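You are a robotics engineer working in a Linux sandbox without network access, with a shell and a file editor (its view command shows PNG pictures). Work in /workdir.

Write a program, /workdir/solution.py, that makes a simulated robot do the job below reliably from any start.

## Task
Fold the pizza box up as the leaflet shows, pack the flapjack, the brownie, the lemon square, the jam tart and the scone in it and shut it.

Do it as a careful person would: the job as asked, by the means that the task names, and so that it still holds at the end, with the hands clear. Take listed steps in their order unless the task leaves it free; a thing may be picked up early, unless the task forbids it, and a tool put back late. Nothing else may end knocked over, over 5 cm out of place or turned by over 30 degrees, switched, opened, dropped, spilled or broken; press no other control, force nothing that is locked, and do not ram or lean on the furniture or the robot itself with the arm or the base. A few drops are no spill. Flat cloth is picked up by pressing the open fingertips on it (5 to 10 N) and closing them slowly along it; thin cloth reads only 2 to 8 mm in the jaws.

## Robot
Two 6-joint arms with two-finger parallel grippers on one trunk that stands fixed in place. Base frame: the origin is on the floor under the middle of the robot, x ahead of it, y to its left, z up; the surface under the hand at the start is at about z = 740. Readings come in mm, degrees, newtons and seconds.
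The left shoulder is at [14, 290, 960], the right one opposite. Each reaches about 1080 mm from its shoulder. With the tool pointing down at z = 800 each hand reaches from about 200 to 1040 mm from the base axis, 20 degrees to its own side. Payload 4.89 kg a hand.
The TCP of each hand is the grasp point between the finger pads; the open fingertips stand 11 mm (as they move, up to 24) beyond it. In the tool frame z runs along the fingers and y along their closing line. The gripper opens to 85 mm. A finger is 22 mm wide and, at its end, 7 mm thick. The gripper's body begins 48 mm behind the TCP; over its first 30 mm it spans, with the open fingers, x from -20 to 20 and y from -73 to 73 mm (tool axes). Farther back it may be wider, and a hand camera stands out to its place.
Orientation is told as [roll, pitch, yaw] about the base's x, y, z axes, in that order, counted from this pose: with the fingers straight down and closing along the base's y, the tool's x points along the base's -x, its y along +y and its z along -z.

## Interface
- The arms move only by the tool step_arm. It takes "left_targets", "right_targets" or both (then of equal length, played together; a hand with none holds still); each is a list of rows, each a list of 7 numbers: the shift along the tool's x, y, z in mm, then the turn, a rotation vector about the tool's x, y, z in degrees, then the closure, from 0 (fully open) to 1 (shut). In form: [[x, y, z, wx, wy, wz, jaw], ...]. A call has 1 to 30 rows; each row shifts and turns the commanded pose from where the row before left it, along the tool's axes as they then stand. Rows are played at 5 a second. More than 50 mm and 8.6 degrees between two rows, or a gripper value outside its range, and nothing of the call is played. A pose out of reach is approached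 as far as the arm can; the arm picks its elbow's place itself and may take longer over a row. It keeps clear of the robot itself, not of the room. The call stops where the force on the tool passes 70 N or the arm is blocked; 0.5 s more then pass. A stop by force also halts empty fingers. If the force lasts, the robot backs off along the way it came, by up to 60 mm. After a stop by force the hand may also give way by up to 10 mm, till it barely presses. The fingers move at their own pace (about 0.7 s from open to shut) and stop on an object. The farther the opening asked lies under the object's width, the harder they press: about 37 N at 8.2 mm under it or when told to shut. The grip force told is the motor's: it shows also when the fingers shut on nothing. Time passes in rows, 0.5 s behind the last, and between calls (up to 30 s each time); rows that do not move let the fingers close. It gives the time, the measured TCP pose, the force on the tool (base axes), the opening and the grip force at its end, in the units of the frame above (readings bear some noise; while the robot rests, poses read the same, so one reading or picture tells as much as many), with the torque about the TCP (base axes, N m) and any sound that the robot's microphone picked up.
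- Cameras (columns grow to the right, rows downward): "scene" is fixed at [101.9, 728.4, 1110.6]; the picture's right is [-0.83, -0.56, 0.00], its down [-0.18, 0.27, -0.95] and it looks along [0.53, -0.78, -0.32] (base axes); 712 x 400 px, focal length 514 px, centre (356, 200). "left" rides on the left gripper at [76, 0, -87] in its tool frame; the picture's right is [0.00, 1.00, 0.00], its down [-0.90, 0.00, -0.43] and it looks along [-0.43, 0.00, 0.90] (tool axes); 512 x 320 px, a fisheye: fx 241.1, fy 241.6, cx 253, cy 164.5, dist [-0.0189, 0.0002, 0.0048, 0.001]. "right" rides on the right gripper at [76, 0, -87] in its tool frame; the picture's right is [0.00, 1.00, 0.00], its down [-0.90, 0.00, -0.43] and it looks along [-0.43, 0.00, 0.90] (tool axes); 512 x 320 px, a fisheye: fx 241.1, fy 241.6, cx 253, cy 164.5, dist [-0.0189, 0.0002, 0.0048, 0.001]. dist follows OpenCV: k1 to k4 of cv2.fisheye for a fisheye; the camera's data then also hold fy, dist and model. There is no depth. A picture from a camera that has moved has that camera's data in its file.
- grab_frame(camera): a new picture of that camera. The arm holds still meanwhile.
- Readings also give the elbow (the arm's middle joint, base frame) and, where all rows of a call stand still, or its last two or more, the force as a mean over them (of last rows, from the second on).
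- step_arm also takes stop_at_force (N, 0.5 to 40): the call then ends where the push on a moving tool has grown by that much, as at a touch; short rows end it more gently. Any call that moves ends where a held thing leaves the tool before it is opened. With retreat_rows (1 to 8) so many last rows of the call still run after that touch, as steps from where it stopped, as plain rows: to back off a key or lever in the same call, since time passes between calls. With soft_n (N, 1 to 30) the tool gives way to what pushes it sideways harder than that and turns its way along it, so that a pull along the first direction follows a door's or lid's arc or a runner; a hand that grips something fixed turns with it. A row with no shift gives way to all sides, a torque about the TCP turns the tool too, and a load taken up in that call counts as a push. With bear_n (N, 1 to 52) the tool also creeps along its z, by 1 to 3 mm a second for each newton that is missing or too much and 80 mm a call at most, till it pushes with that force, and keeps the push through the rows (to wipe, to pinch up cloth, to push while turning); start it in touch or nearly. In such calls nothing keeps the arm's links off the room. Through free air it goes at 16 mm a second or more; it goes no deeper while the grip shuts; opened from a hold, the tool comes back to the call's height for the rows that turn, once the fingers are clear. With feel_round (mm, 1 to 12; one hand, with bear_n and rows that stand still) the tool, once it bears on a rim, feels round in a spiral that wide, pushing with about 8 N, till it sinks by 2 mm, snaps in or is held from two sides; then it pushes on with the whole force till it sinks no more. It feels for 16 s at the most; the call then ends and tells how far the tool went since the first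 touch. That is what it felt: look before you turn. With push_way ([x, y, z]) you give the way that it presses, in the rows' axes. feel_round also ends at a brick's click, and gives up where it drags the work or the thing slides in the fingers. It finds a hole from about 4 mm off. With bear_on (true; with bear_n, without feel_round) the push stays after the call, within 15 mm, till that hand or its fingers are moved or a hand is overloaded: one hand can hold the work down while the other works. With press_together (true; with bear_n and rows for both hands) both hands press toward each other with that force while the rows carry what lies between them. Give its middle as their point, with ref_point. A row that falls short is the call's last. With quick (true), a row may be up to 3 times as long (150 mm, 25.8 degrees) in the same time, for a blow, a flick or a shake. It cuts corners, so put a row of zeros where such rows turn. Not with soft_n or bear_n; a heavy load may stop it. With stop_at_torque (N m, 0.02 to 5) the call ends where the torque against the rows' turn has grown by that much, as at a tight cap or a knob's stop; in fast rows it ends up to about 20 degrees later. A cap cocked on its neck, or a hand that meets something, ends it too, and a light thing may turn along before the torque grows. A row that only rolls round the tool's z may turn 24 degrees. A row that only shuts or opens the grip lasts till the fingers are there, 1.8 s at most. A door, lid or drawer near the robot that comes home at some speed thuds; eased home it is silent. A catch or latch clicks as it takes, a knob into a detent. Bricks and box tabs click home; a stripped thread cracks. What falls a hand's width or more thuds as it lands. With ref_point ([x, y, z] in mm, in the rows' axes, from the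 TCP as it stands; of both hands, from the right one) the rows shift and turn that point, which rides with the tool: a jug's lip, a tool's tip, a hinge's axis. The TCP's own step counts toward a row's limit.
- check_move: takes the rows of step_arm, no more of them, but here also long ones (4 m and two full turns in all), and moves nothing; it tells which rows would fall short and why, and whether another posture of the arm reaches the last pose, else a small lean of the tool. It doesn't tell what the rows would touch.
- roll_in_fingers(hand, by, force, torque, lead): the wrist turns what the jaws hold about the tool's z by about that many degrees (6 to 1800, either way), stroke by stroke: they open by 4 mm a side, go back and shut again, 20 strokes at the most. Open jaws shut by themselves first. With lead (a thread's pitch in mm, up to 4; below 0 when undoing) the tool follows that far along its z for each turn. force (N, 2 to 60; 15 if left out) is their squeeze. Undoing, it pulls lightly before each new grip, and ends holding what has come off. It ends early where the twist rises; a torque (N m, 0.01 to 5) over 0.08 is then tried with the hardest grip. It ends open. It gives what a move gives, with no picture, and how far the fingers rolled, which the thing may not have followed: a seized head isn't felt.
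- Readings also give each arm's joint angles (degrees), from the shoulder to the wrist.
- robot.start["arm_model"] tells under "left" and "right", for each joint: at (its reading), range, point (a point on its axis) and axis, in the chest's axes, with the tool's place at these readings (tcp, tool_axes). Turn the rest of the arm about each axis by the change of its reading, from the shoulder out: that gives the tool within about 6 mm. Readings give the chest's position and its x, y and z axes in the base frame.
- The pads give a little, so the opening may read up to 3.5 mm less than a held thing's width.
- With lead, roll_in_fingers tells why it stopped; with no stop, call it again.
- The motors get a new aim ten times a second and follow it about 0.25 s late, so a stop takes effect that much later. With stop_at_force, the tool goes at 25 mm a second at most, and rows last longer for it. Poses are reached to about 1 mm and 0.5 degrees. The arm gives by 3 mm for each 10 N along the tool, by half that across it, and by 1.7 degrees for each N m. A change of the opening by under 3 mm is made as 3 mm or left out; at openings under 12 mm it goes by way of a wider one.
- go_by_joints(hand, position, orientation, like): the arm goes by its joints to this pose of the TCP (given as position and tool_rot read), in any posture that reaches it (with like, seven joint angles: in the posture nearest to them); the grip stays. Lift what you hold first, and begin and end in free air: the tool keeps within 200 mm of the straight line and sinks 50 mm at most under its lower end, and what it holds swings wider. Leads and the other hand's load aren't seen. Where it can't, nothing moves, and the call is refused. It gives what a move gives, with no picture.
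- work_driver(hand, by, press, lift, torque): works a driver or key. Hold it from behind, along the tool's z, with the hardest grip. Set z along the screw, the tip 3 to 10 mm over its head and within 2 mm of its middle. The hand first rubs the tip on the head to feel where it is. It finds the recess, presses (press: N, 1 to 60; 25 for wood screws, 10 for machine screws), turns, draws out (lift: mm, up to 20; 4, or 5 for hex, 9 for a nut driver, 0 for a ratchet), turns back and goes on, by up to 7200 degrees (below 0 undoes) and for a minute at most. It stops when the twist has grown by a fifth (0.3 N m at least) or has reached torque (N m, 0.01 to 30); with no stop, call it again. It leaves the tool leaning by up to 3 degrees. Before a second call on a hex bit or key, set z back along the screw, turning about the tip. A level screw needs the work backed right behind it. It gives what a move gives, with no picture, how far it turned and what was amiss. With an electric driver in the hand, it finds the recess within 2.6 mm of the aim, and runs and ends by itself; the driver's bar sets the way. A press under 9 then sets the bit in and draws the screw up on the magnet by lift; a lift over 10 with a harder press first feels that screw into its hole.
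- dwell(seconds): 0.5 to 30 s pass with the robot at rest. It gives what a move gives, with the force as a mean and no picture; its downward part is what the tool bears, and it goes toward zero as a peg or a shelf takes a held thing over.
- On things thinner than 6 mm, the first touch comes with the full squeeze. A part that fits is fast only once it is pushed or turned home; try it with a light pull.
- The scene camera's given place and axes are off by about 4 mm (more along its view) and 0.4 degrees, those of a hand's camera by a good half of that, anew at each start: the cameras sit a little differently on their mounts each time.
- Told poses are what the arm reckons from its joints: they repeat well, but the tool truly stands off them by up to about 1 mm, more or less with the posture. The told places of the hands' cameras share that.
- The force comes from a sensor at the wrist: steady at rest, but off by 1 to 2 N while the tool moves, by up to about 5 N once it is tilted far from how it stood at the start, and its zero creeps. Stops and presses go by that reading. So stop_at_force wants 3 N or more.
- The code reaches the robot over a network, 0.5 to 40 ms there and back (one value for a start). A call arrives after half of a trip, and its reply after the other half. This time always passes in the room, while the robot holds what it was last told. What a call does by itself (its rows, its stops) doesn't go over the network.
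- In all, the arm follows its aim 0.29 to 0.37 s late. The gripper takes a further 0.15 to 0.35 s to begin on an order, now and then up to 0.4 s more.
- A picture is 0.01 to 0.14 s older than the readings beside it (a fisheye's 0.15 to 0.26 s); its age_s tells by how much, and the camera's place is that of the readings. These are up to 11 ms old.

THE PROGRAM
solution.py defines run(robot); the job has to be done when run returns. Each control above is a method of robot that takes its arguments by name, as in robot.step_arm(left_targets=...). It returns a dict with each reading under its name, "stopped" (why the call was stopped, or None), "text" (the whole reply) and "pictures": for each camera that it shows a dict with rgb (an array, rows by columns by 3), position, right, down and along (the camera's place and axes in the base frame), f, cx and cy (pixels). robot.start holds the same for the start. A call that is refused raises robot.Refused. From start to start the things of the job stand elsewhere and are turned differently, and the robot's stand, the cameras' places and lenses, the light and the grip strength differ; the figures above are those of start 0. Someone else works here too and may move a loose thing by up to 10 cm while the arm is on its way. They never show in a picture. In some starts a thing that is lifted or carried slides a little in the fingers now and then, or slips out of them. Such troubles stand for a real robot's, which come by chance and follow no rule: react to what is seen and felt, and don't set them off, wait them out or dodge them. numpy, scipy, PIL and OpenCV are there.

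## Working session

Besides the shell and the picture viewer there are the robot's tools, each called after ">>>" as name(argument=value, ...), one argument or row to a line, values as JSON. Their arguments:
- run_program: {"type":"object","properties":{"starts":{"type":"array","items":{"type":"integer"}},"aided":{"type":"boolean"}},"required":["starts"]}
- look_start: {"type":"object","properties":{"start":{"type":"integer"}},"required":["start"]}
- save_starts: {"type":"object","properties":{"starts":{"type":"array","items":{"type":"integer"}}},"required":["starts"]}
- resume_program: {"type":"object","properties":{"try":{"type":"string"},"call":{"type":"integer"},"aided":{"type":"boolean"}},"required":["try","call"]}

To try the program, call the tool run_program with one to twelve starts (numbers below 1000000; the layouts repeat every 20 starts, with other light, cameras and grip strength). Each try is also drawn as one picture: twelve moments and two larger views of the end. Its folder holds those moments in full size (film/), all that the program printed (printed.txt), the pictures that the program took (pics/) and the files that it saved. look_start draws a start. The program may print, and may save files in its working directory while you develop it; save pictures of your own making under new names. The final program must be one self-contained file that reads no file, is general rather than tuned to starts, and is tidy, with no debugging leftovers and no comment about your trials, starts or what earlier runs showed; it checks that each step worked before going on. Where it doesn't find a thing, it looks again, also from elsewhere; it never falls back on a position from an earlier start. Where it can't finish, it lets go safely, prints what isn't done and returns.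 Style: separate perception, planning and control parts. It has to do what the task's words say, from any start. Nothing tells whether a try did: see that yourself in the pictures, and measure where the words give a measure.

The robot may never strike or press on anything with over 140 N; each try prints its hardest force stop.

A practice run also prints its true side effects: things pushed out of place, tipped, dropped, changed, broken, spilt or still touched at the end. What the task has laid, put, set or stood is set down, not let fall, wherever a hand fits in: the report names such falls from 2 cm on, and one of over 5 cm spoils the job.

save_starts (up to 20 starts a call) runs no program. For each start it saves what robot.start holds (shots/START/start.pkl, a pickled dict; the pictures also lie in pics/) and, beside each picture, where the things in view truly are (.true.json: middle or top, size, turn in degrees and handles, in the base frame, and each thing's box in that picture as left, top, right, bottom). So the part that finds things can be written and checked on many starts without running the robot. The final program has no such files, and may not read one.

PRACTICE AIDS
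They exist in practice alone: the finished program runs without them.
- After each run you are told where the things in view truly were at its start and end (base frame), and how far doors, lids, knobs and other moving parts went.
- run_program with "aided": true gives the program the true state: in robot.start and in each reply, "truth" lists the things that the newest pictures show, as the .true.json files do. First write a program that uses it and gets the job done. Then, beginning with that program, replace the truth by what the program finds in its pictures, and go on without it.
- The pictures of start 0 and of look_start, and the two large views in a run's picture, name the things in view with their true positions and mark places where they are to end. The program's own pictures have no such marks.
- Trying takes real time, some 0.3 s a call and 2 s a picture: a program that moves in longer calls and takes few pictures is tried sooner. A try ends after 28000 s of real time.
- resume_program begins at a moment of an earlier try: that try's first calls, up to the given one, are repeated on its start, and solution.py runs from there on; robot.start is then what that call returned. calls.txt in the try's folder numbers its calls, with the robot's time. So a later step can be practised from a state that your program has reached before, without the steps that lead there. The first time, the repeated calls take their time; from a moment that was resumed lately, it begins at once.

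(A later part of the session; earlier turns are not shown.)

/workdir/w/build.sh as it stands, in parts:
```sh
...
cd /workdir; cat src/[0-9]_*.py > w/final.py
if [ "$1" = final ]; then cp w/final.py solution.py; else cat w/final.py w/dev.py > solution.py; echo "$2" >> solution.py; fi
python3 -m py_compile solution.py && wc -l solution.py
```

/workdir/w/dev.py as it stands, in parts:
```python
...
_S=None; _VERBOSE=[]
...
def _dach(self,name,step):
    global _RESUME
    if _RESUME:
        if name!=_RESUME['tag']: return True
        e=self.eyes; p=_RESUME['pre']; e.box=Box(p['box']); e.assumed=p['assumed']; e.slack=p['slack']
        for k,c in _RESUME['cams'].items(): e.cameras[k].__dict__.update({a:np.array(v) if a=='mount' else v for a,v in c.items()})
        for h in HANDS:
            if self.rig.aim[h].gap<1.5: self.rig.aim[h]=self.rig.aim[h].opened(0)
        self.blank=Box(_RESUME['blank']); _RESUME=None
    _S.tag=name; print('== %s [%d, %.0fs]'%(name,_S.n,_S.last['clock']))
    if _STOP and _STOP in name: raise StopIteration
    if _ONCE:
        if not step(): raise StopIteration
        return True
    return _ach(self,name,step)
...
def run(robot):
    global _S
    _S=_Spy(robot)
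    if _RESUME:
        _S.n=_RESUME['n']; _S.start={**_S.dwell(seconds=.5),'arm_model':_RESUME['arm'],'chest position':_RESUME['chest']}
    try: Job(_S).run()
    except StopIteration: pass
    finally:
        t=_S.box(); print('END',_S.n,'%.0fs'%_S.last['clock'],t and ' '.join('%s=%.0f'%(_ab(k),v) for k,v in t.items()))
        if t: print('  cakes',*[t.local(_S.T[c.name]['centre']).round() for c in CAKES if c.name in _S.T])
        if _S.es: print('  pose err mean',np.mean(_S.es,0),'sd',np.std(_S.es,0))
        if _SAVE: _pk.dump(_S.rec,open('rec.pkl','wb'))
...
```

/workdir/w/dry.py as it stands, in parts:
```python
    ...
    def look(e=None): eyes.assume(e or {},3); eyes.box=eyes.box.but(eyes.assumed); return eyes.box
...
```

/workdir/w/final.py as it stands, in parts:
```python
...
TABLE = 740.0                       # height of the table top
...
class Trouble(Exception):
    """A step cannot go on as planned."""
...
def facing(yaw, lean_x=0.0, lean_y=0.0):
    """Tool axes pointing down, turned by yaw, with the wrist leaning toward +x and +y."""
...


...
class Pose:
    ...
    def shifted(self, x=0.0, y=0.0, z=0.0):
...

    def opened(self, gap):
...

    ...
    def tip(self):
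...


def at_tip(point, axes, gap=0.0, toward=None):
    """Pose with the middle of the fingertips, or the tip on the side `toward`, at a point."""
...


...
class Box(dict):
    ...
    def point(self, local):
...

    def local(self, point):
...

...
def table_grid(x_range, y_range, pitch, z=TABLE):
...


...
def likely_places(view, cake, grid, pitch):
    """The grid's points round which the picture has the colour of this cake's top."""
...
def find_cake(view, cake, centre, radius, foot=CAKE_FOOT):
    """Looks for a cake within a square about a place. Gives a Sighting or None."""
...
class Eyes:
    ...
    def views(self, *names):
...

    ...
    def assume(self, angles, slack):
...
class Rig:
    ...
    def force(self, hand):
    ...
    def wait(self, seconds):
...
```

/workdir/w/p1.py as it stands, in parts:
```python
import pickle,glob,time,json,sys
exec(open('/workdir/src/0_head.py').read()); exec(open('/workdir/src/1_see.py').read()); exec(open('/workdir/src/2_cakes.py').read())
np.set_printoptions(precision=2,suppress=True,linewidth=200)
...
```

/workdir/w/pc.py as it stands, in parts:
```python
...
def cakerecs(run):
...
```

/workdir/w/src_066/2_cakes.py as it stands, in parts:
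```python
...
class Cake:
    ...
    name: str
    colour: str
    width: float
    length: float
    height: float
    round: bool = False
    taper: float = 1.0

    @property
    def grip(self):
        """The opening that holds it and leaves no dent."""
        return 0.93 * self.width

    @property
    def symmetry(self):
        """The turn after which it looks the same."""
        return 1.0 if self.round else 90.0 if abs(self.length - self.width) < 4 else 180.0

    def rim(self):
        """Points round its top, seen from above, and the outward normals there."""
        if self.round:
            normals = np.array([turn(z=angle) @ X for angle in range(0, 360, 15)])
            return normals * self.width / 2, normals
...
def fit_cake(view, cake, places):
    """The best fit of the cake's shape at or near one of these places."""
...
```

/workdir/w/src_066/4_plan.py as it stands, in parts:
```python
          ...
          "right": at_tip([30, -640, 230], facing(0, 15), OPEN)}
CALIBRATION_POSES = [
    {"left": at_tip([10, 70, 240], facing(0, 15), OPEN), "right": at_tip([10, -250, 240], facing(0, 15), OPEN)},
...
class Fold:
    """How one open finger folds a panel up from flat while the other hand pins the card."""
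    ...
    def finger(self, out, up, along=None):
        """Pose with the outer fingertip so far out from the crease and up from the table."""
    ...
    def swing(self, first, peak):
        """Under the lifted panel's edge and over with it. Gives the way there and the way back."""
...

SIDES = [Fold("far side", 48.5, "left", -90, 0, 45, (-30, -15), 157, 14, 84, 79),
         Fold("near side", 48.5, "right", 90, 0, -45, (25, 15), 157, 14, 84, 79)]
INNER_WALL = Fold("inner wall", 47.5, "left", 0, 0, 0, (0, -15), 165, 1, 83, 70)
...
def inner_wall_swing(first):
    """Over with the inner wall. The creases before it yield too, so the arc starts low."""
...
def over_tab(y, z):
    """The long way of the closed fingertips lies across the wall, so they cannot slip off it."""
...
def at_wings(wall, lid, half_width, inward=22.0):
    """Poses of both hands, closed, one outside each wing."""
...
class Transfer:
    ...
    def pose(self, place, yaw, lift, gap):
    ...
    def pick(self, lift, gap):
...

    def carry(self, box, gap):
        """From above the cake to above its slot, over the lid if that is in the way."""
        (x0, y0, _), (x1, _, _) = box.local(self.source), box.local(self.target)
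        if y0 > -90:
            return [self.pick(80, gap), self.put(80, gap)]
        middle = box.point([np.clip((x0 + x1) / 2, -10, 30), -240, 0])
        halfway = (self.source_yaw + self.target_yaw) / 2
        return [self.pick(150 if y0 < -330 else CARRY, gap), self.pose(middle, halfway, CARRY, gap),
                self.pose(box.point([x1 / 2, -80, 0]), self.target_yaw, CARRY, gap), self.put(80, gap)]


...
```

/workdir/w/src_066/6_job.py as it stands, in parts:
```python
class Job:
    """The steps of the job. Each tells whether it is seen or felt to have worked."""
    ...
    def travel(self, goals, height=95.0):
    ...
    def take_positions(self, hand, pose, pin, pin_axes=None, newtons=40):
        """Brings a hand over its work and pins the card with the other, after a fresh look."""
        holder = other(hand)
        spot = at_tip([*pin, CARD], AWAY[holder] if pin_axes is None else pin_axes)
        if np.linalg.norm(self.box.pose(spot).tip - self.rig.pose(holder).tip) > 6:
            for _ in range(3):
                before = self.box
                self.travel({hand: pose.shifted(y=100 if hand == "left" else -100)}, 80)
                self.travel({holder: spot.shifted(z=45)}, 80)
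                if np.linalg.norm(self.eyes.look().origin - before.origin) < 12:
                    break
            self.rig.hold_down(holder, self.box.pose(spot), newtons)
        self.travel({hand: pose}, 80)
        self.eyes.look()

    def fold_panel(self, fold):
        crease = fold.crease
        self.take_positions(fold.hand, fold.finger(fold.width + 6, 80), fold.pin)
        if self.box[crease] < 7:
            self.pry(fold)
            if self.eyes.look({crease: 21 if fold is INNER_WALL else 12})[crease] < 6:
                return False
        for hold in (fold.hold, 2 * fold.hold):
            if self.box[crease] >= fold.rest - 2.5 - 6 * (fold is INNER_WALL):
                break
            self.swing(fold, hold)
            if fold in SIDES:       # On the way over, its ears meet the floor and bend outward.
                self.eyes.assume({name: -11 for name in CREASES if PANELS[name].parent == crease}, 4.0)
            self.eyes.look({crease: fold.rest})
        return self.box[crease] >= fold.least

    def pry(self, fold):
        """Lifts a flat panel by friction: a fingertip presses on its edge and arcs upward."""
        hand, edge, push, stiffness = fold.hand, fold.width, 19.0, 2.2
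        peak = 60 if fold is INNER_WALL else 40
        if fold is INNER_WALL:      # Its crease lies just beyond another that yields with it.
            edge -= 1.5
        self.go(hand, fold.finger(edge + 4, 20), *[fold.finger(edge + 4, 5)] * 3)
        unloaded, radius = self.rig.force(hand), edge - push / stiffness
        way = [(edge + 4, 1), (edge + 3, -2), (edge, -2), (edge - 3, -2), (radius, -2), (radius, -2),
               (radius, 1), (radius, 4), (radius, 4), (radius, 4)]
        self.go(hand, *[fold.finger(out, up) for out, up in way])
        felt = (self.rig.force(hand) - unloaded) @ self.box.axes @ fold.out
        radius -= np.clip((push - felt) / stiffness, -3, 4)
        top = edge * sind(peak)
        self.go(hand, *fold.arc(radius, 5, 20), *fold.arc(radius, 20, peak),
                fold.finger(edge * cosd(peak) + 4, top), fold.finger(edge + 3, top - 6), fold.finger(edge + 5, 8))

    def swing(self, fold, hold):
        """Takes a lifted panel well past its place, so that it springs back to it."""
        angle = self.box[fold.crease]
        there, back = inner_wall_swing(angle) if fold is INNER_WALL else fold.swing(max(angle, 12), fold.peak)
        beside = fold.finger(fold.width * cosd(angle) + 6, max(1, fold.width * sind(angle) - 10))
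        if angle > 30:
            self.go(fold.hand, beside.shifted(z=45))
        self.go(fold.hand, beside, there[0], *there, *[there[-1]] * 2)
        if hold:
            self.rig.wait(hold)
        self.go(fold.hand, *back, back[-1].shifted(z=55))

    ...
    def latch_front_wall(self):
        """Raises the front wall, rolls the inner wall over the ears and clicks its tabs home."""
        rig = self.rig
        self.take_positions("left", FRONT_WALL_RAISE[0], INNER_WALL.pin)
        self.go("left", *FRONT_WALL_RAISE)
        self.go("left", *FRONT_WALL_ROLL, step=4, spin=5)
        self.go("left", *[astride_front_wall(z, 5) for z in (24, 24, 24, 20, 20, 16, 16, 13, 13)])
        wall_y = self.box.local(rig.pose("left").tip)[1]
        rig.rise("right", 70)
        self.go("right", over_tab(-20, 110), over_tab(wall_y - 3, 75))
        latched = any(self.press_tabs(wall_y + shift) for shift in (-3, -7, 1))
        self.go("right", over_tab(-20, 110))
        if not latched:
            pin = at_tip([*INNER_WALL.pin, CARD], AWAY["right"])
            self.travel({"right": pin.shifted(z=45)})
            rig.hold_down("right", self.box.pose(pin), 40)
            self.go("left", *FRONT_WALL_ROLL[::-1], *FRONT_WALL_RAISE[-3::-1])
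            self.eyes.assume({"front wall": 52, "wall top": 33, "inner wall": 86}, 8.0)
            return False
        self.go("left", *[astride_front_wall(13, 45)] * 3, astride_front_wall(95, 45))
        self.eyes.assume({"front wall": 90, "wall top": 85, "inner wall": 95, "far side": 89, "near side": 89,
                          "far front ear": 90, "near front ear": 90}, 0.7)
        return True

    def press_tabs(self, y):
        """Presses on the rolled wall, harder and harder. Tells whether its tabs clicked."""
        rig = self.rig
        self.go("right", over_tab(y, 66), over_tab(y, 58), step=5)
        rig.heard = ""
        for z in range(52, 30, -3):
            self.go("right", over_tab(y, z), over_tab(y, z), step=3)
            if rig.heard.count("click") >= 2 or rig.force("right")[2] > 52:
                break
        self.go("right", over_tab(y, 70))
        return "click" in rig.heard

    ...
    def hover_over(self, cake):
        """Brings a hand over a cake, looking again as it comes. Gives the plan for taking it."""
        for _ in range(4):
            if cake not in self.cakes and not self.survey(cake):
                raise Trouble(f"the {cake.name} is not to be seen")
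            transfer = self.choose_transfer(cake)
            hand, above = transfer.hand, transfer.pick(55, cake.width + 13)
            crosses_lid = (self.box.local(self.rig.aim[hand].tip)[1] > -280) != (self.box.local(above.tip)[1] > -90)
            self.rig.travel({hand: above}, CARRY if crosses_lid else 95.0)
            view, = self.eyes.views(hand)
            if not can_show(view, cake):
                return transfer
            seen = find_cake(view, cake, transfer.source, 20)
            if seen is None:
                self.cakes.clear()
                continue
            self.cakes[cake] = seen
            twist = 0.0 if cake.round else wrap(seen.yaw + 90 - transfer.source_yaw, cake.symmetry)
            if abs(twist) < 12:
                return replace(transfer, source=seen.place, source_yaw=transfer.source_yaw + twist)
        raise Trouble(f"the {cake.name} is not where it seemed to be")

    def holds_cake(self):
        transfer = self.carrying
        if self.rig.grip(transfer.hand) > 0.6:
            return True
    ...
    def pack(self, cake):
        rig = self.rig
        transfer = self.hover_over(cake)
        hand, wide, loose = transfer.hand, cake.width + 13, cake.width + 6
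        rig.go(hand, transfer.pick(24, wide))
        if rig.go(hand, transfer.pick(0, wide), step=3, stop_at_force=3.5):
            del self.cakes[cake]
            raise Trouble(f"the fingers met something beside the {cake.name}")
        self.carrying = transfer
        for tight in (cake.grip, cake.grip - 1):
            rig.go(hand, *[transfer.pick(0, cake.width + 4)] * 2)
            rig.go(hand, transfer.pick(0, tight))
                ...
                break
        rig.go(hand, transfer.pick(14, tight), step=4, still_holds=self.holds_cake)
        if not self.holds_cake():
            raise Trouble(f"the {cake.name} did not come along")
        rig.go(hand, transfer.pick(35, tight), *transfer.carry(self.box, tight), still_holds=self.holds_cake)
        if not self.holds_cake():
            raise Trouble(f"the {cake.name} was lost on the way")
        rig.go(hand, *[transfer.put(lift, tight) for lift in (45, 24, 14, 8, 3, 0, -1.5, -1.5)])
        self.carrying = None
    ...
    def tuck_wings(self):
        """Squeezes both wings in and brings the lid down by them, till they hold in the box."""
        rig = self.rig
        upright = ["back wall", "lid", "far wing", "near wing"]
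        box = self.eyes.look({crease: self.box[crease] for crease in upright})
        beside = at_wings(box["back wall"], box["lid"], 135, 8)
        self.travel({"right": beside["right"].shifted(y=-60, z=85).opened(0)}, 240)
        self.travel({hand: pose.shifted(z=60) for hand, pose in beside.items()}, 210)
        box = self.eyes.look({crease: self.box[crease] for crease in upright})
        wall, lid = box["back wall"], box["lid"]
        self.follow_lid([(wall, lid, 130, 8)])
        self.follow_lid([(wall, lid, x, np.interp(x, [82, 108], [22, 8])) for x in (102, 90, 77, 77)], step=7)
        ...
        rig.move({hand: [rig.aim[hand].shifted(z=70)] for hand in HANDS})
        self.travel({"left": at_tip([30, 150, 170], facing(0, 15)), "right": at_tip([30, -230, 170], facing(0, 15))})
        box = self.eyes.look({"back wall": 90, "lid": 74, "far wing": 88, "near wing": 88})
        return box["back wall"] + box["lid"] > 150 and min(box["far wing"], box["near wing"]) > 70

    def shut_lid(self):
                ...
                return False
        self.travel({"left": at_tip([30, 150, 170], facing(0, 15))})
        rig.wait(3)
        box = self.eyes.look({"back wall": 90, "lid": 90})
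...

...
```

>>> resume_program(
  try="066_start114",
  call=135,
  aided=true,
)

```text
start 114: the program ran to its end; ended at 257 s after 58 calls; force stops 0; side effects: bake box is still touched; picture: runs/067_start114/film.png
truly, at the start (base frame, mm): pizza box middle [445.0, 200.0, 741.0], turned -180.0 degrees; flapjack middle [381.0, -394.0, 753.0], turned 111.0 degrees; pizza box inside top [445.0, 198.0, 743.0], turned -180.0 degrees; brownie middle [395.0, -324.0, 754.0], turned 117.0 degrees; lemon square middle [463.0, -345.0, 754.0], turned 123.0 degrees; jam tart middle [478.0, -276.0, 753.0], turned 129.0 degrees; scone middle [546.0, -296.0, 754.0], turned 135.0 degrees; box leaflet middle [730.0, 49.0, 873.0], turned -89.0 degrees; pizza box left back ear middle [555.0, 85.0, 741.0], turned to 0.0 degrees (shut 90.0, open 0.0); pizza box left lid wing middle [546.0, -30.0, 741.0], turned to 0.0 degrees (shut 90.0, open 0.0); pizza box back wall middle [445.0, 84.0, 741.0], turned to -0.0 degrees (shut 90.0, open 0.0); pizza box left side middle [556.0, 200.0, 741.0], turned to 0.0 degrees (shut 90.0, open 0.0); pizza box lid middle [445.0, -26.0, 741.0], turned to 0.0 degrees (shut 90.0, open 0.0); cake tray middle [450.0, -322.0, 746.0], turned -59.0 degrees; pizza box lid flap middle [445.0, -132.0, 741.0], turned to 0.0 degrees (shut 90.0, open 0.0); pizza box right back ear middle [335.0, 85.0, 741.0], turned to 0.0 degrees (shut 90.0, open 0.0)
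truly, at the end (base frame, mm): pizza box middle [451.0, 201.0, 741.0], turned -178.0 degrees; flapjack middle [381.0, -394.0, 753.0], turned 111.0 degrees; pizza box inside top [451.0, 200.0, 743.0], turned -178.0 degrees; brownie middle [395.0, -324.0, 754.0], turned 117.0 degrees; lemon square middle [463.0, -345.0, 754.0], turned 123.0 degrees; jam tart middle [478.0, -276.0, 753.0], turned 129.0 degrees; pizza box inner wall middle [447.0, 305.0, 790.0], turned to 81.1 degrees (shut 90.0, open 0.0); pizza box wall top middle [446.0, 327.0, 780.0], turned to 34.0 degrees (shut 90.0, open 0.0); pizza box back wall middle [455.0, 86.0, 742.0], turned to 0.0 degrees (shut 90.0, open 0.0); pizza box right side middle [363.0, 198.0, 766.0], turned to 86.5 degrees (shut 90.0, open 0.0); pizza box left side middle [539.0, 204.0, 766.0], turned to 86.3 degrees (shut 90.0, open 0.0); pizza box front wall middle [447.0, 310.0, 759.0], turned to 46.3 degrees (shut 90.0, open 0.0); pizza box right front ear middle [389.0, 291.0, 767.0], turned to 83.8 degrees (shut 90.0, open 0.0); pizza box left front ear middle [507.0, 295.0, 767.0], turned to 83.4 degrees (shut 90.0, open 0.0); pizza box right back ear middle [361.0, 84.0, 765.0], turned to -11.6 degrees (shut 90.0, open 0.0); pizza box left back ear middle [548.0, 90.0, 765.0], turned to -10.4 degrees (shut 90.0, open 0.0)
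truly, parts that move: pizza box left back ear turns from 90 (shut) to 0 (open) degrees: 0 at the start, -23.8 to 0 on the way, -10.4 at the end; pizza box left lid wing turns from 90 (shut) to 0 (open) degrees: 0 at the start, 0 to 0 on the way, 0 at the end; pizza box back wall turns from 90 (shut) to 0 (open) degrees: -0 at the start, -1.5 to 0.1 on the way, 0 at the end; pizza box left side turns from 90 (shut) to 0 (open) degrees: 0 at the start, 0 to 144.6 on the way, 86.3 at the end; pizza box lid turns from 90 (shut) to 0 (open) degrees: 0 at the start, 0 to 0 on the way, 0 at the end; pizza box lid flap turns from 90 (shut) to 0 (open) degrees: 0 at the start, 0 to 0 on the way, 0 at the end; pizza box right back ear turns from 90 (shut) to 0 (open) degrees: 0 at the start, -25.7 to 0 on the way, -11.6 at the end; pizza box front wall turns from 90 (shut) to 0 (open) degrees: -0 at the start, -0 to 90.6 on the way, 46.3 at the end
46 r [51. 82. 75.] g0 F[0. 1. 0.] 
press y 80.18876363157638 true [51.3 82.5 50. ] left [-21.4  88.6  17.1] {'front wall': 90, 'wall top': 60, 'inner wall': 120, 'far side': 88, 'near side': 88, 'far front ear': 90, 'near front ear': 90}
      147 r [52. 83. 58.] g0 F[0. 1. 0.] FS=88 NS=88
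      148 r [51. 83. 52.] g0 F[-0.  1.  1.] 
      149 r [52. 83. 51.] g0 F[-0.  1.  5.] 
      150 r [52. 82. 51.] g0 F[-0. -0.  9.] 
      155 r [52. 82. 50.] g0 F[-1. -2. 14.] WT=60 IW=119
      156 r [52. 82. 50.] g0 F[-2. -3. 19.] 
      157 r [52. 82. 49.] g0 F[-3. -5. 25.] 
      158 r [53. 81. 48.] g0 F[-3. -7. 28.] 
      159 r [53. 82. 48.] g0 F[-4. -9. 33.] WT=63 IW=117
      160 r [52. 82. 70.] g0 F[1. 1. 0.] 
press y 76.18876363157638 true [51.3 78.5 50. ] left [-21.2  88.7  16.7] {'front wall': 90, 'wall top': 63, 'inner wall': 117, 'far side': 88, 'near side': 88, 'far front ear': 90, 'near front ear': 90}
      161 r [51. 79. 58.] g0 F[1. 1. 0.] 
      162 r [52. 79. 52.] g0 F[0. 1. 0.] 
      163 r [52. 79. 49.] g0 F[1. 1. 0.] 
      164 r [52. 78. 48.] g0 F[1. 0. 4.] 
      169 r [52. 78. 47.] g0 F[-0. -1.  9.] 
      170 r [53. 78. 46.] g0 F[-0. -3. 11.] 
      171 r [53. 78. 45.] g0 F[-2. -5. 17.] 
      172 r [53. 77. 45.] g0 F[-2. -6. 21.] 
      173 r [53. 75. 31.] g0 F[ 1. -5.  2.] 
      174 r [52. 76. 70.] g0 F[0. 0. 0.] 
press y 84.18876363157638 true [51.8 84.6 50. ] left [-20.9  88.1  16.2] {'front wall': 90, 'wall top': 62, 'inner wall': 118, 'far side': 88, 'near side': 88, 'far front ear': 90, 'near front ear': 90}
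      175 r [53. 85. 58.] g0 F[0. 1. 1.] 
      176 r [53. 85. 53.] g0 F[0. 1. 3.] 
      177 r [53. 85. 53.] g0 F[-0. -0.  7.] 
      178 r [53. 85. 53.] g0 F[-1. -2. 12.] 
      183 r [53. 85. 53.] g0 F[-2. -3. 18.] 
      184 r [53. 85. 52.] g0 F[-2. -5. 23.] 
      185 r [54. 83. 51.] g0 F[-3. -6. 27.] 
      186 r [54. 83. 50.] g0 F[-4. -9. 31.] 
      187 r [53. 83. 50.] g0 F[ -3. -10.  36.] WT=65 IW=115
      188 r [53. 85. 70.] g0 F[ 1.  1. -1.] 
      189 r [ 51. -18. 110.] g0 F[1. 2. 0.] 
      190 r [ -2. -13.  48.] g0 F[ 1.  1. -0.] 
      191 r [ -2. -13.   5.] g0 F[-3. -0. 20.] 
      193 l [-22. 126. 102.] g85 F[0. 0. 0.] FW=46 WT=34 IW=81 FS=86 NFE=84
END 193 257s X=451 Y=201 Y=2 FW=46 WT=34 IW=81 BW=0 L=0 F=0 FS=86 FFE=90 FBE=-10 FWg=0 NS=86 NFE=84 NBE=-12 NWg=0
  cakes [ -91. -592.   13.] [ -74. -523.   14.] [  -7. -546.   14.] [  10. -478.   13.] [  78. -500.   14.]
  pose err mean [0.4 2.2 0.1] sd [0. 0. 0.]
```

```bash
cd /workdir/w; cat > cv.py <<'E'
from pc import *
run=sys.argv[1]; lo,hi=int(sys.argv[2]),int(sys.argv[3]); ims=[]
for r in cakerecs(run):
    if lo<=r['n']<=hi:
        s=find_cake(r['view'],r['cake'],*r['args'][1:]); t=r['truth']
        print(r['n'],r['name'],r['args'][0],'r',r['args'][2],np.round(r['args'][1][:2]),'truth',t and np.round(t['centre'],1),t and t.get('yaw'),'seen',s and (np.round(s.place[:2],1),round(s.score,2)))
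        if not ims or ims[-1][0]!=r['n']:
            im=r['view'].rgb[...,::-1].astype(np.uint8).copy(); cv2.putText(im,str(r['n']),(5,20),0,.7,(0,255,255),2); ims.append((r['n'],im))
ims=[i for _,i in ims][:9]; ims+=[0*ims[0]]*(-len(ims)%3)
cv2.imwrite('t.png',np.vstack([np.hstack(ims[i:i+3]) for i in range(0,len(ims),3)]))
E
python3 cv.py 066_start114 446 478; cp t.png t1.png; python3 cv.py 066_start118 390 418; python3 - <<'E'
import cv2,numpy as np
cv2.imwrite('/workdir/w/t.png',np.vstack([cv2.imread('/workdir/w/t1.png')[:640],cv2.imread('/workdir/w/t.png')[:640]]))
E
```

```text
446 right lemon square r 25 [408. 233.] truth [408. 234. 753.] 93.0 seen (array([408.6, 235.4]), np.float64(0.78))
450 right jam tart r 20 [ 479. -272.] truth [ 478. -276.  753.] 129.0 seen (array([ 476.8, -273.5]), np.float64(0.69))
457 right jam tart r 240 [ 475. -319.] truth [ 465. -324.  753.] 129.0 seen (array([ 463.8, -323.8]), np.float64(0.55))
457 right scone r 240 [ 475. -319.] truth [ 546. -296.  754.] 135.0 seen (array([ 546.6, -295.4]), np.float64(0.58))
460 right jam tart r 240 [ 540. -319.] truth [ 465. -324.  753.] 129.0 seen (array([ 464.4, -322.7]), np.float64(0.54))
460 right scone r 240 [ 540. -319.] truth [ 546. -296.  754.] 135.0 seen (array([ 545.6, -295.9]), np.float64(0.6))
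464 right jam tart r 20 [ 464. -323.] truth [ 465. -324.  753.] 129.0 seen (array([ 464.4, -322.3]), np.float64(0.7))
471 right jam tart r 14 [ 464. -323.] truth [ 465. -322.  767.] 129.0 seen (array([ 466.5, -320.6]), np.float64(0.76))
474 right jam tart r 14 [504. 172.] truth [505. 173. 832.] 135.0 seen (array([510.3, 182. ]), np.float64(0.67))
478 right jam tart r 25 [505. 173.] truth [505. 173. 752.] 135.0 seen (array([505.6, 174.7]), np.float64(0.77))
390 right lemon square r 25 [511. 285.] truth [512. 285. 753.] -87.0 seen (array([510.9, 284.7]), np.float64(0.79))
394 right jam tart r 20 [ 517. -193.] truth [ 575. -191.  753.] -79.0 seen None
397 right jam tart r 240 [ 573. -171.] truth [ 575. -191.  753.] -79.0 seen (array([ 573.3, -190.9]), np.float64(0.58))
397 right scone r 240 [ 573. -171.] truth [ 467. -144.  754.] -73.0 seen (array([ 465.7, -145.3]), np.float64(0.57))
400 right jam tart r 240 [ 638. -171.] truth [ 575. -191.  753.] -79.0 seen (array([ 573.1, -190.2]), np.float64(0.59))
400 right scone r 240 [ 638. -171.] truth [ 467. -144.  754.] -73.0 seen (array([ 465.5, -145. ]), np.float64(0.53))
404 right jam tart r 20 [ 573. -190.] truth [ 575. -191.  753.] -79.0 seen (array([ 573.1, -191.4]), np.float64(0.7))
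411 right jam tart r 14 [ 572. -192.] truth [ 575. -192.  767.] -80.0 seen (array([ 575.3, -192.3]), np.float64(0.75))
414 right jam tart r 14 [607. 226.] truth [609. 225. 833.] -77.0 seen (array([609.5, 226. ]), np.float64(0.66))
418 right jam tart r 25 [608. 226.] truth [610. 225. 752.] -77.0 seen (array([609.2, 225.1]), np.float64(0.76))
```

View /workdir/w/t.png

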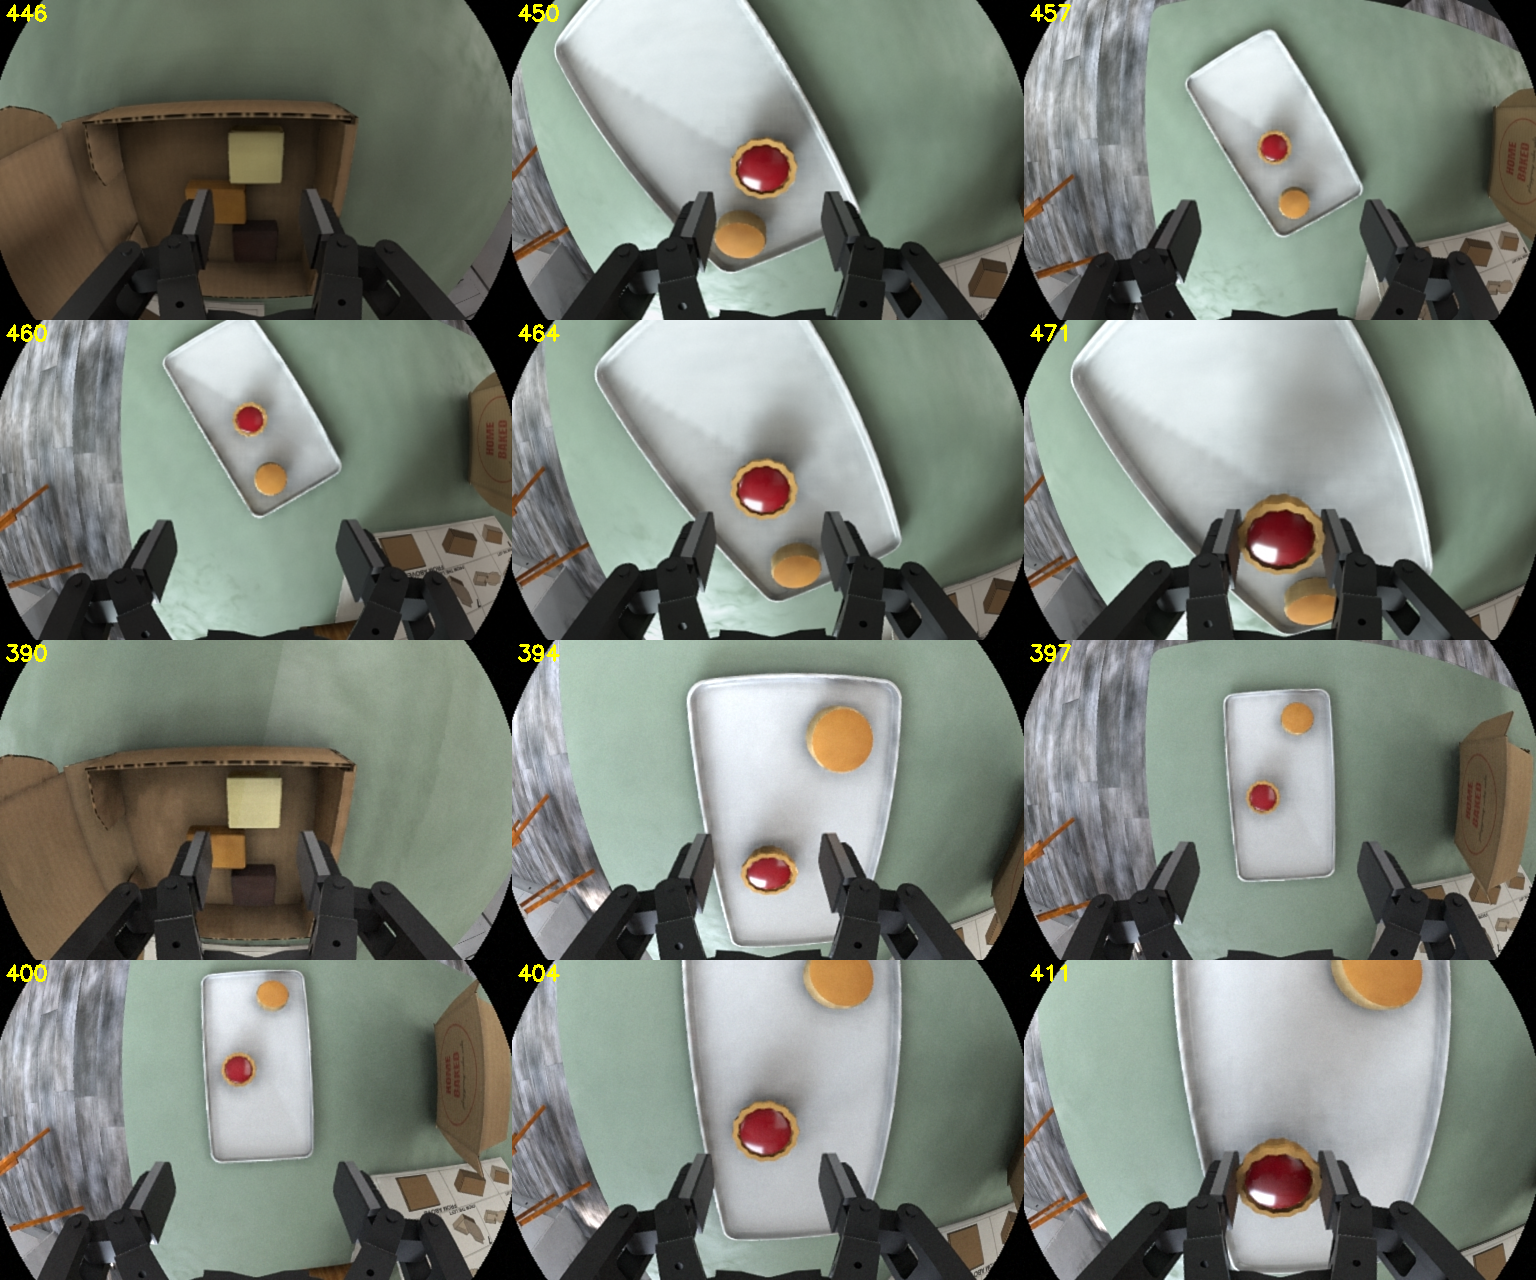

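```bash
cd /workdir/w; cat > t1.py <<'E'
from pc import *
for run in ('066_start101','066_start114','066_start118'):
  for r in cakerecs(run):
    if r['args'][2]==14:
        v,k=r['view'],r['cake']; (x,y)=r['args'][1][:2]; foot=r['args'][3]
        grid=table_grid((x-64,x+64),(y-64,y+64),2.,foot+k.height); p=likely_places(v,k,grid,2.)
        p=p[np.abs(p[:,:2]-[x,y]).max(1)<14]
        print(r['n'],k.name[:3],len(p),np.round(p.mean(0)[:2]-[x,y]) if len(p) else '',end=' | ')
  print()
E
python3 t1.py; python3 cv.py 066_start118 418 440 >/dev/null
```

```text
345 fla 154 [0. 1.] | 348 fla 142 [2. 0.] | 363 bro 23 [-10.   5.] | 366 bro 169 [-0.  0.] | 384 lem 167 [ 1. -0.] | 387 lem 168 [ 0. -0.] | 402 jam 71 [1. 2.] | 405 jam 84 [ 2. -0.] | 420 sco 44 [ 7. -0.] | 423 sco 156 [0. 1.] | 
401 fla 88 [0. 6.] | 404 fla 148 [-0.  0.] | 419 bro 164 [-0. -0.] | 422 bro 169 [-0.  0.] | 439 lem 41 [5. 9.] | 442 lem 167 [-0.  0.] | 471 jam 65 [1. 4.] | 474 jam 89 [1. 2.] | 489 sco 52 [7. 3.] | 492 sco 129 [-0.  3.] | 
345 fla 118 [-0. -0.] | 348 fla 154 [-0.  2.] | 363 bro 99 [-3.  4.] | 366 bro 169 [0. 0.] | 383 lem 40 [6. 4.] | 386 lem 165 [ 0. -0.] | 411 jam 67 [1. 1.] | 414 jam 89 [ 3. -0.] | 432 sco 0  | 435 sco 122 [ 1. -1.] | 
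```

View /workdir/w/t.png

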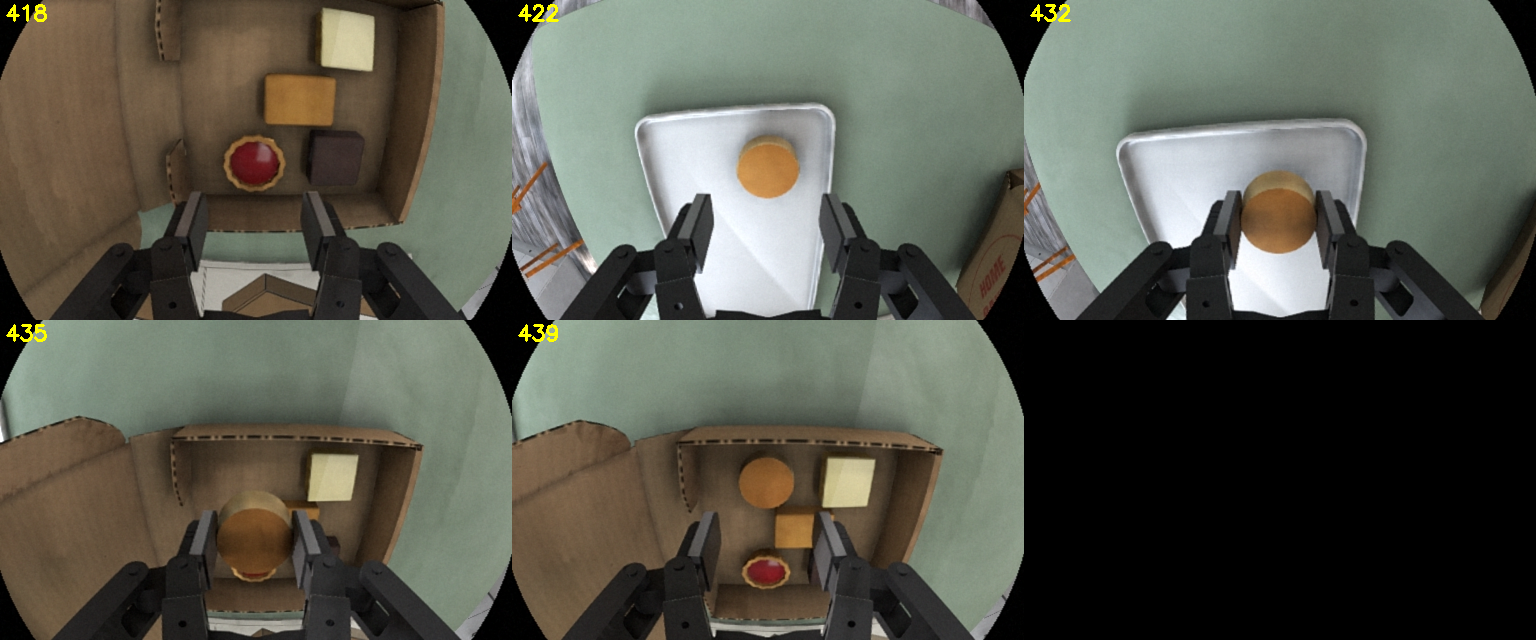

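```bash
cd /workdir; python3 - <<'E'
import re
p='src/6_job.py'; s=open(p).read()
def rep(a,b):
    global s
    assert s.count(a)==1,a
    s=s.replace(a,b)
rep('''        if self.box[crease] < 7:
            self.pry(fold)
            if self.eyes.look({crease: 21 if fold is INNER_WALL else 12})[crease] < 6:
                return False
        for hold in (fold.hold, 2 * fold.hold):
            if self.box[crease] >= fold.rest - 2.5 - 6 * (fold is INNER_WALL):
                break
            self.swing(fold, hold)
''','''        for hold in (fold.hold, 2 * fold.hold):
            if self.box[crease] >= fold.rest - 2.5 - 6 * (fold is INNER_WALL):
                break
            angle = self.box[crease]
            if angle < 36:          # From above, lower angles look too much like flat to be relied on.
                self.pry(fold)
                angle = PRIED
                self.eyes.assume({crease: angle}, 6.0)
                self.eyes.look()
            self.swing(fold, angle, hold)
''')
rep('''        self.go(hand, fold.finger(edge + 4, 20), *[fold.finger(edge + 4, 5)] * 3)''','''        self.go(hand, fold.finger(edge + 6, 80), fold.finger(edge + 4, 20), *[fold.finger(edge + 4, 5)] * 3)''')
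rep('''    def swing(self, fold, hold):
        """Takes a lifted panel well past its place, so that it springs back to it."""
        angle = self.box[fold.crease]
        there, back = inner_wall_swing(angle) if fold is INNER_WALL else fold.swing(max(angle, 12), fold.peak)
''','''    def swing(self, fold, angle, hold):
        """Takes a lifted panel well past its place, so that it springs back to it."""
        there, back = inner_wall_swing(angle) if fold is INNER_WALL else fold.swing(angle, fold.peak)
''')
rep("for shift in (-3, -7, 1))","for shift in (-2, -5, 0))")
rep('''        for z in range(52, 30, -3):
            self.go("right", over_tab(y, z), over_tab(y, z), step=3)
            if rig.heard.count("click") >= 2 or rig.force("right")[2] > 52:
                break
''','''        for z in range(50, 10, -3):
            self.go("right", over_tab(y, z), over_tab(y, z), step=3)
            slid_off = rig.pose("right").tip[2] < TABLE + 38
            if rig.heard.count("click") >= 2 or slid_off or np.linalg.norm(rig.force("right")) > 56:
                break
''')
rep('''        """Brings a hand over a cake, looking again as it comes. Gives the plan for taking it."""
        for _ in range(4):
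''','''        """Brings a hand close over a cake, looking again as it comes. Gives the plan for taking it."""
        doubted = False
        for _ in range(5):
''')
rep('''            hand, above = transfer.hand, transfer.pick(55, cake.width + 13)''','''            hand, above = transfer.hand, transfer.pick(55, cake.wide)''')
rep('''            if abs(twist) < 12:
                return replace(transfer, source=seen.place, source_yaw=transfer.source_yaw + twist)
''','''            if abs(twist) < 12:
                transfer = replace(transfer, source=seen.place, source_yaw=transfer.source_yaw + twist)
                self.rig.go(hand, transfer.pick(24, cake.wide))
                if doubted or still_lies(*self.eyes.views(hand), cake, seen):
                    return transfer
                doubted = True
''')
rep('''        hand, wide, loose = transfer.hand, cake.width + 13, cake.width + 6
        rig.go(hand, transfer.pick(24, wide))
        if rig.go(hand, transfer.pick(0, wide), step=3, stop_at_force=3.5):''','''        hand, loose = transfer.hand, cake.width + 6
        rig.go(hand, transfer.pick(24, cake.wide))
        if rig.go(hand, transfer.pick(0, cake.wide), step=2, stop_at_force=3.5):''')
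rep('''        if not self.holds_cake():
            raise Trouble(f"the {cake.name} was lost on the way")
''','''        before = self.box
        transfer = transfer.following(before, self.eyes.look())
        if not self.holds_cake():
            raise Trouble(f"the {cake.name} was lost on the way")
''')
rep("for lift in (45, 24, 14, 8, 3, 0, -1.5, -1.5)])","for lift in (80, 45, 24, 14, 8, 3, 0, -1.5, -1.5)])")
rep('''        """Squeezes both wings in and brings the lid down by them, till they hold in the box."""
        rig = self.rig
        upright = ["back wall", "lid", "far wing", "near wing"]
        box = self.eyes.look({crease: self.box[crease] for crease in upright})
        beside = at_wings(box["back wall"], box["lid"], 135, 8)
        self.travel({"right": beside["right"].shifted(y=-60, z=85).opened(0)}, 240)
        self.travel({hand: pose.shifted(z=60) for hand, pose in beside.items()}, 210)
        box = self.eyes.look({crease: self.box[crease] for crease in upright})
        wall, lid = box["back wall"], box["lid"]
''','''        if sum(self.look_at_lid()) < 135:
            self.lower_lid()
        self.travel(CLEAR_OF_BOX)
        box = self.eyes.look({"back wall": 90, "lid": 74, "far wing": 88, "near wing": 88})
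        return box["back wall"] + box["lid"] > 145 and min(box["far wing"], box["near wing"]) > 60

    def look_at_lid(self):
        """Measures the lid's creases afresh. Gives the angles of the back wall and of the lid."""
        box = self.eyes.look({name: self.box[name] for name in ("back wall", "lid", "far wing", "near wing")})
        return box["back wall"], box["lid"]

    def lower_lid(self):
        """Squeezes both wings in and brings the lid down by them, till they hold in the box."""
        rig = self.rig
        beside = at_wings(self.box["back wall"], self.box["lid"], 135, 8)
        self.travel({"right": beside["right"].shifted(y=-60, z=85).opened(0)}, 240)
        self.travel({hand: pose.shifted(z=60) for hand, pose in beside.items()}, 210)
        wall, lid = self.look_at_lid()
''')
rep('''        self.travel({"left": at_tip([30, 150, 170], facing(0, 15)), "right": at_tip([30, -230, 170], facing(0, 15))})
        box = self.eyes.look({"back wall": 90, "lid": 74, "far wing": 88, "near wing": 88})
        return box["back wall"] + box["lid"] > 150 and min(box["far wing"], box["near wing"]) > 70
''','')
rep('''        self.travel({"left": at_tip([30, 150, 170], facing(0, 15))})
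''','''        self.travel(CLEAR_OF_BOX)
''')
rep('''        self.travel({"left": at_tip([30, 150, 170], facing(0, 15)), "right": at_tip([30, -230, 170], facing(0, 15))})
''','''        self.travel(CLEAR_OF_BOX)
''')
open(p,'w').write(s)

p='src/4_plan.py'; s=open(p).read()
rep('''CALIBRATION_POSES = [''','''CLEAR_OF_BOX = {"left": at_tip([30, 150, 170], facing(0, 15)), "right": at_tip([30, -230, 170], facing(0, 15))}
CALIBRATION_POSES = [''')
rep('''SIDES = [Fold(''','''PRIED = 12.0    # about where a panel stays once it has been pried off the table
SIDES = [Fold(''')
rep('''    def carry(self, box, gap):''','''    def following(self, before, now):
        """The same transfer into a box that has moved."""
        return replace(self, target=now.point(before.local(self.target)),
                       target_yaw=self.target_yaw + now["yaw"] - before["yaw"])

    def carry(self, box, gap):''')
open(p,'w').write(s)

p='src/2_cakes.py'; s=open(p).read()
rep('''    @property
    def symmetry''','''    @property
    def wide(self):
        """The opening with which the fingers come down round it."""
        return self.width + 13

    @property
    def symmetry''')
s=s.rstrip('\n')+'''


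def still_lies(view, cake, seen):
    """Whether the cake's outline shows where it was seen. In the hand's shade its colour may not."""
    again = fit_cake(view, cake, seen.place[None])
    return again.score > 0.45 and np.linalg.norm(again.place - seen.place) < 4.5


'''
open(p,'w').write(s)

p='w/dev.py'; s=open(p).read()
rep('''    try: Job(_S).run()
''','''    try:
        j=Job(_S); j.run()
        if _DWELL: a=_S.box(); j.rig.wait(30); j.rig.wait(30); j.eyes.views(); print('creep',a['lid'],_S.box()['lid'])
''')
s+='''_DWELL=False
_sl=still_lies
def still_lies(view,cake,seen):
    a=fit_cake(view,cake,seen.place[None]); r=_sl(view,cake,seen); print('   low %.2f %.1f'%(a.score,np.linalg.norm(a.place-seen.place)),'' if r else 'ALARM',end=' '); return r
_pt=Job.press_tabs
def _dpt(self,y):
    g=self.go; F=[0]
    def go(*a,**k): g(*a,**k); F[0]=max(F[0],np.linalg.norm(self.rig.force('right')))
    self.go=go; r=_pt(self,y); del self.go; print('   press %.0fN'%F[0],r); return r
Job.press_tabs=_dpt
'''
rep("print('== %s [%d, %.0fs]'%(name,_S.n,_S.last['clock']))","print('== %s [%d, %.0fs]'%(name,_S.n,_S.last['clock']))")
open(p,'w').write(s)
E
w/build.sh dev "_DWELL=True"; cd w; cat dry.py | head -70
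```

```text
1656 solution.py
"""dry run of the real program with stubbed perception: reach, arm-arm, gripper-vs-card in travel"""
import sys,io,contextlib
from fake import *
from scipy.spatial import cKDTree
ns={}; exec(open('/workdir/w/final.py').read(),ns); globals().update({k:v for k,v in ns.items() if k not in('Rot','np')})
def one(n):
    f=Fake(n); f.start['chest position']=f.d['chest position']; f.trav=False; b=f.T['pizza box']['centre']; f.plans=[]
    def cm(**k):
        (h,rows),=k.items(); h=h[:-8]; A=f.arm[h]; j=A.q.copy(); p,R=f.cmd[h]
        for r in rows:
            r=np.array(r); n_=int(max(np.linalg.norm(r[:3])/50,np.linalg.norm(r[3:6])/10))+1
            for t in np.arange(1,n_+1)/n_: j,e=A.ik(p+R@r[:3]*t,R@Rot.from_rotvec(r[3:6]*t,degrees=True).as_matrix(),j)
            p,R=p+R@r[:3],R@Rot.from_rotvec(r[3:6],degrees=True).as_matrix()
            if e>1 or j[2]<12: return {'text':'short'}
        return {'text':''}
    f.check_move=cm
    job=Job(f); eyes=job.eyes; eyes.box=Box({**dict.fromkeys(CREASES,0.),'x':b[0]+3,'y':b[1]+2,'yaw':1.})
    job.blank=eyes.box; eyes.discover=lambda v:True; eyes.calibrate=lambda v:None
    eyes.views=lambda *a:[type('V',(),{'clipped':False})()]*(len(a) or 3)
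    def look(e=None): eyes.assume(e or {},3); eyes.box=eyes.box.but(eyes.assumed); return eyes.box
    eyes.look=look
    where={c.name:Sighting(np.array(f.T[c.name]['centre'],float),f.T[c.name]['yaw'],.6) for c in CAKES}
    def fc(view,cake,centre,radius,foot=0):
        if radius==25: where[cake.name]=Sighting(np.array(centre),0,.6)
        return where[cake.name]
    ns['find_cake']=fc; job.holds_cake=lambda:True
    ho=job.hover_over
    def hover(c):
        t=ho(c); f.plans.append('%s%d/%d/%d r%.0f'%(t.hand[0],t.source_yaw,t.target_yaw,t.tilt,finger_room(t,[(k,v) for k,v in job.cakes.items() if k is not c]))); return t
    job.hover_over=hover
    ach=job.achieve
    def achieve(name,step): f.tag=name; return ach(name,step)
    job.achieve=achieve
    tr=job.rig.travel
    def travel(*a,**k):
        P=np.concatenate([(lambda o:np.array([(x,y,1.4) for x in np.arange(o[:,0].min(),o[:,0].max()+1,5) for y in np.arange(o[:,1].min(),o[:,1].max()+1,5)]))(np.array(PANELS[m].outline))@A.T+s for m,(A,s) in eyes.box.frames().items()])
        f.tree=cKDTree(P[P[:,2]>748]) if (P[:,2]>748).any() else None; tr(*a,**k); f.tree=None
    job.rig.travel=travel; f.tree=None
    note=f.note
    def note2(k,v,w=''):
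        note(k,v,w+(' %s L%s R%s'%('T' if f.tree is not None else '',*[(f.cmd[h][0]-f.box).round().astype(int) for h in HANDS]) if k=='arms' else ''))
        if k=='arms' and f.tree is not None:
            for h in HANDS:
                for m,(a,b,r) in f.C[h].items():
                    if m[:3] in('pad','lin','pal','cam','bod'): note('card',f.tree.query(a+np.linspace(0,1,6)[:,None]*(b-a))[0].min()-r,h[0]+m+str((f.cmd[h][0]-f.box).round()))
    f.note=note2
    rp=f.reply
    def reply():
        o=rp(); o['text']='heard: click, click' if 'latch' in f.tag else ''
        for h in HANDS: o[h+'_grip_force']=2; o[h+'_finger_gap']=max(o[h+'_finger_gap'],2.7)
        return o
    f.reply=reply
    out=io.StringIO()
    with contextlib.redirect_stdout(out): job.run()
    print(n,round(f.t),*f.plans,out.getvalue().replace('The box is folded, packed and shut.\n','')[:300]); return f.W
if __name__=='__main__':
    from multiprocessing import Pool
    starts=[int(a) for a in sys.argv[1:]] or range(20); W={}
    for n,w in zip(starts,Pool(2).map(one,starts)):
        for k,v in w.items():
            if k not in W or v[0]<W[k][0]: W[k]=(*v,n)
    lim={'ik':0,'radius':0,'elbow':-8,'wrist':0,'j7':0,'leaflet':10,'table':15,'arms':42,'card':6}
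    for tag in dict.fromkeys(k[0] for k in W):
        s=' | '.join('%s %.0f %s s%d'%(k[1],*v) for k,v in W.items() if k[0]==tag and v[0]<lim[k[1]])
        if s: print(tag,'|',s)
```

```bash
cd /workdir/w; sed -i "s/ns\['find_cake'\]=fc;/ns['find_cake']=fc; ns['still_lies']=lambda *a:True;/" dry.py; OMP_NUM_THREADS=1 python3 dry.py 0 9 2>&1 | cut -c1-260 | tail -15
```

```text
0 469 r26/91/0 r7 r32/1/0 r17 r38/1/0 r16 r-1/1/0 r35 r5/1/0 rinf 
fold the far side up | arms 29 link-1/link1  L[75  3 37] R[-26 -29  14] s9
fold the near side up | arms 20 link-1/link-1  L[27 31 15] R[-69   1  37] s9
turn the far front ear in | arms 23 link-1/palm T L[27 31 99] R[-57 -17 103] s0
crease the inner wall | arms 23 palm/link1  L[ 2 73 21] R[  4 -28  14] s0
lift the front wall | arms 38 palm/palm  L[ 1 93 86] R[  4 -28  14] s0
roll the front wall over and latch it | arms 21 body/link-1  L[-20  88  36] R[58 72 87] s0
turn the far back ear in | card -1 llink1[ 3. 25. 18.] s0
turn the near back ear in | card -1 llink1[ 3. 25. 18.] s0
crease the near wing | arms 22 palm/palm  L[  44 -184   15] R[ -56 -214   32] s9 | card -1 llink1[ 3. 25. 18.] s0
crease the far wing | arms 22 palm/palm  L[ -32 -185   15] R[  69 -212   32] s0
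crease the flap | arms 18 palm/palm  L[  16 -184   15] R[ -41 -240   17] s9
raise the back wall and the lid | arms 39 palm/pad1 T L[  16 -184   15] R[ -25 -272  106] s0
tuck the wings in | card -7 rpad1[ -68. -146.  156.] s9
press the lid shut | card 5 lpad1[  4. -54. 118.] s9
```

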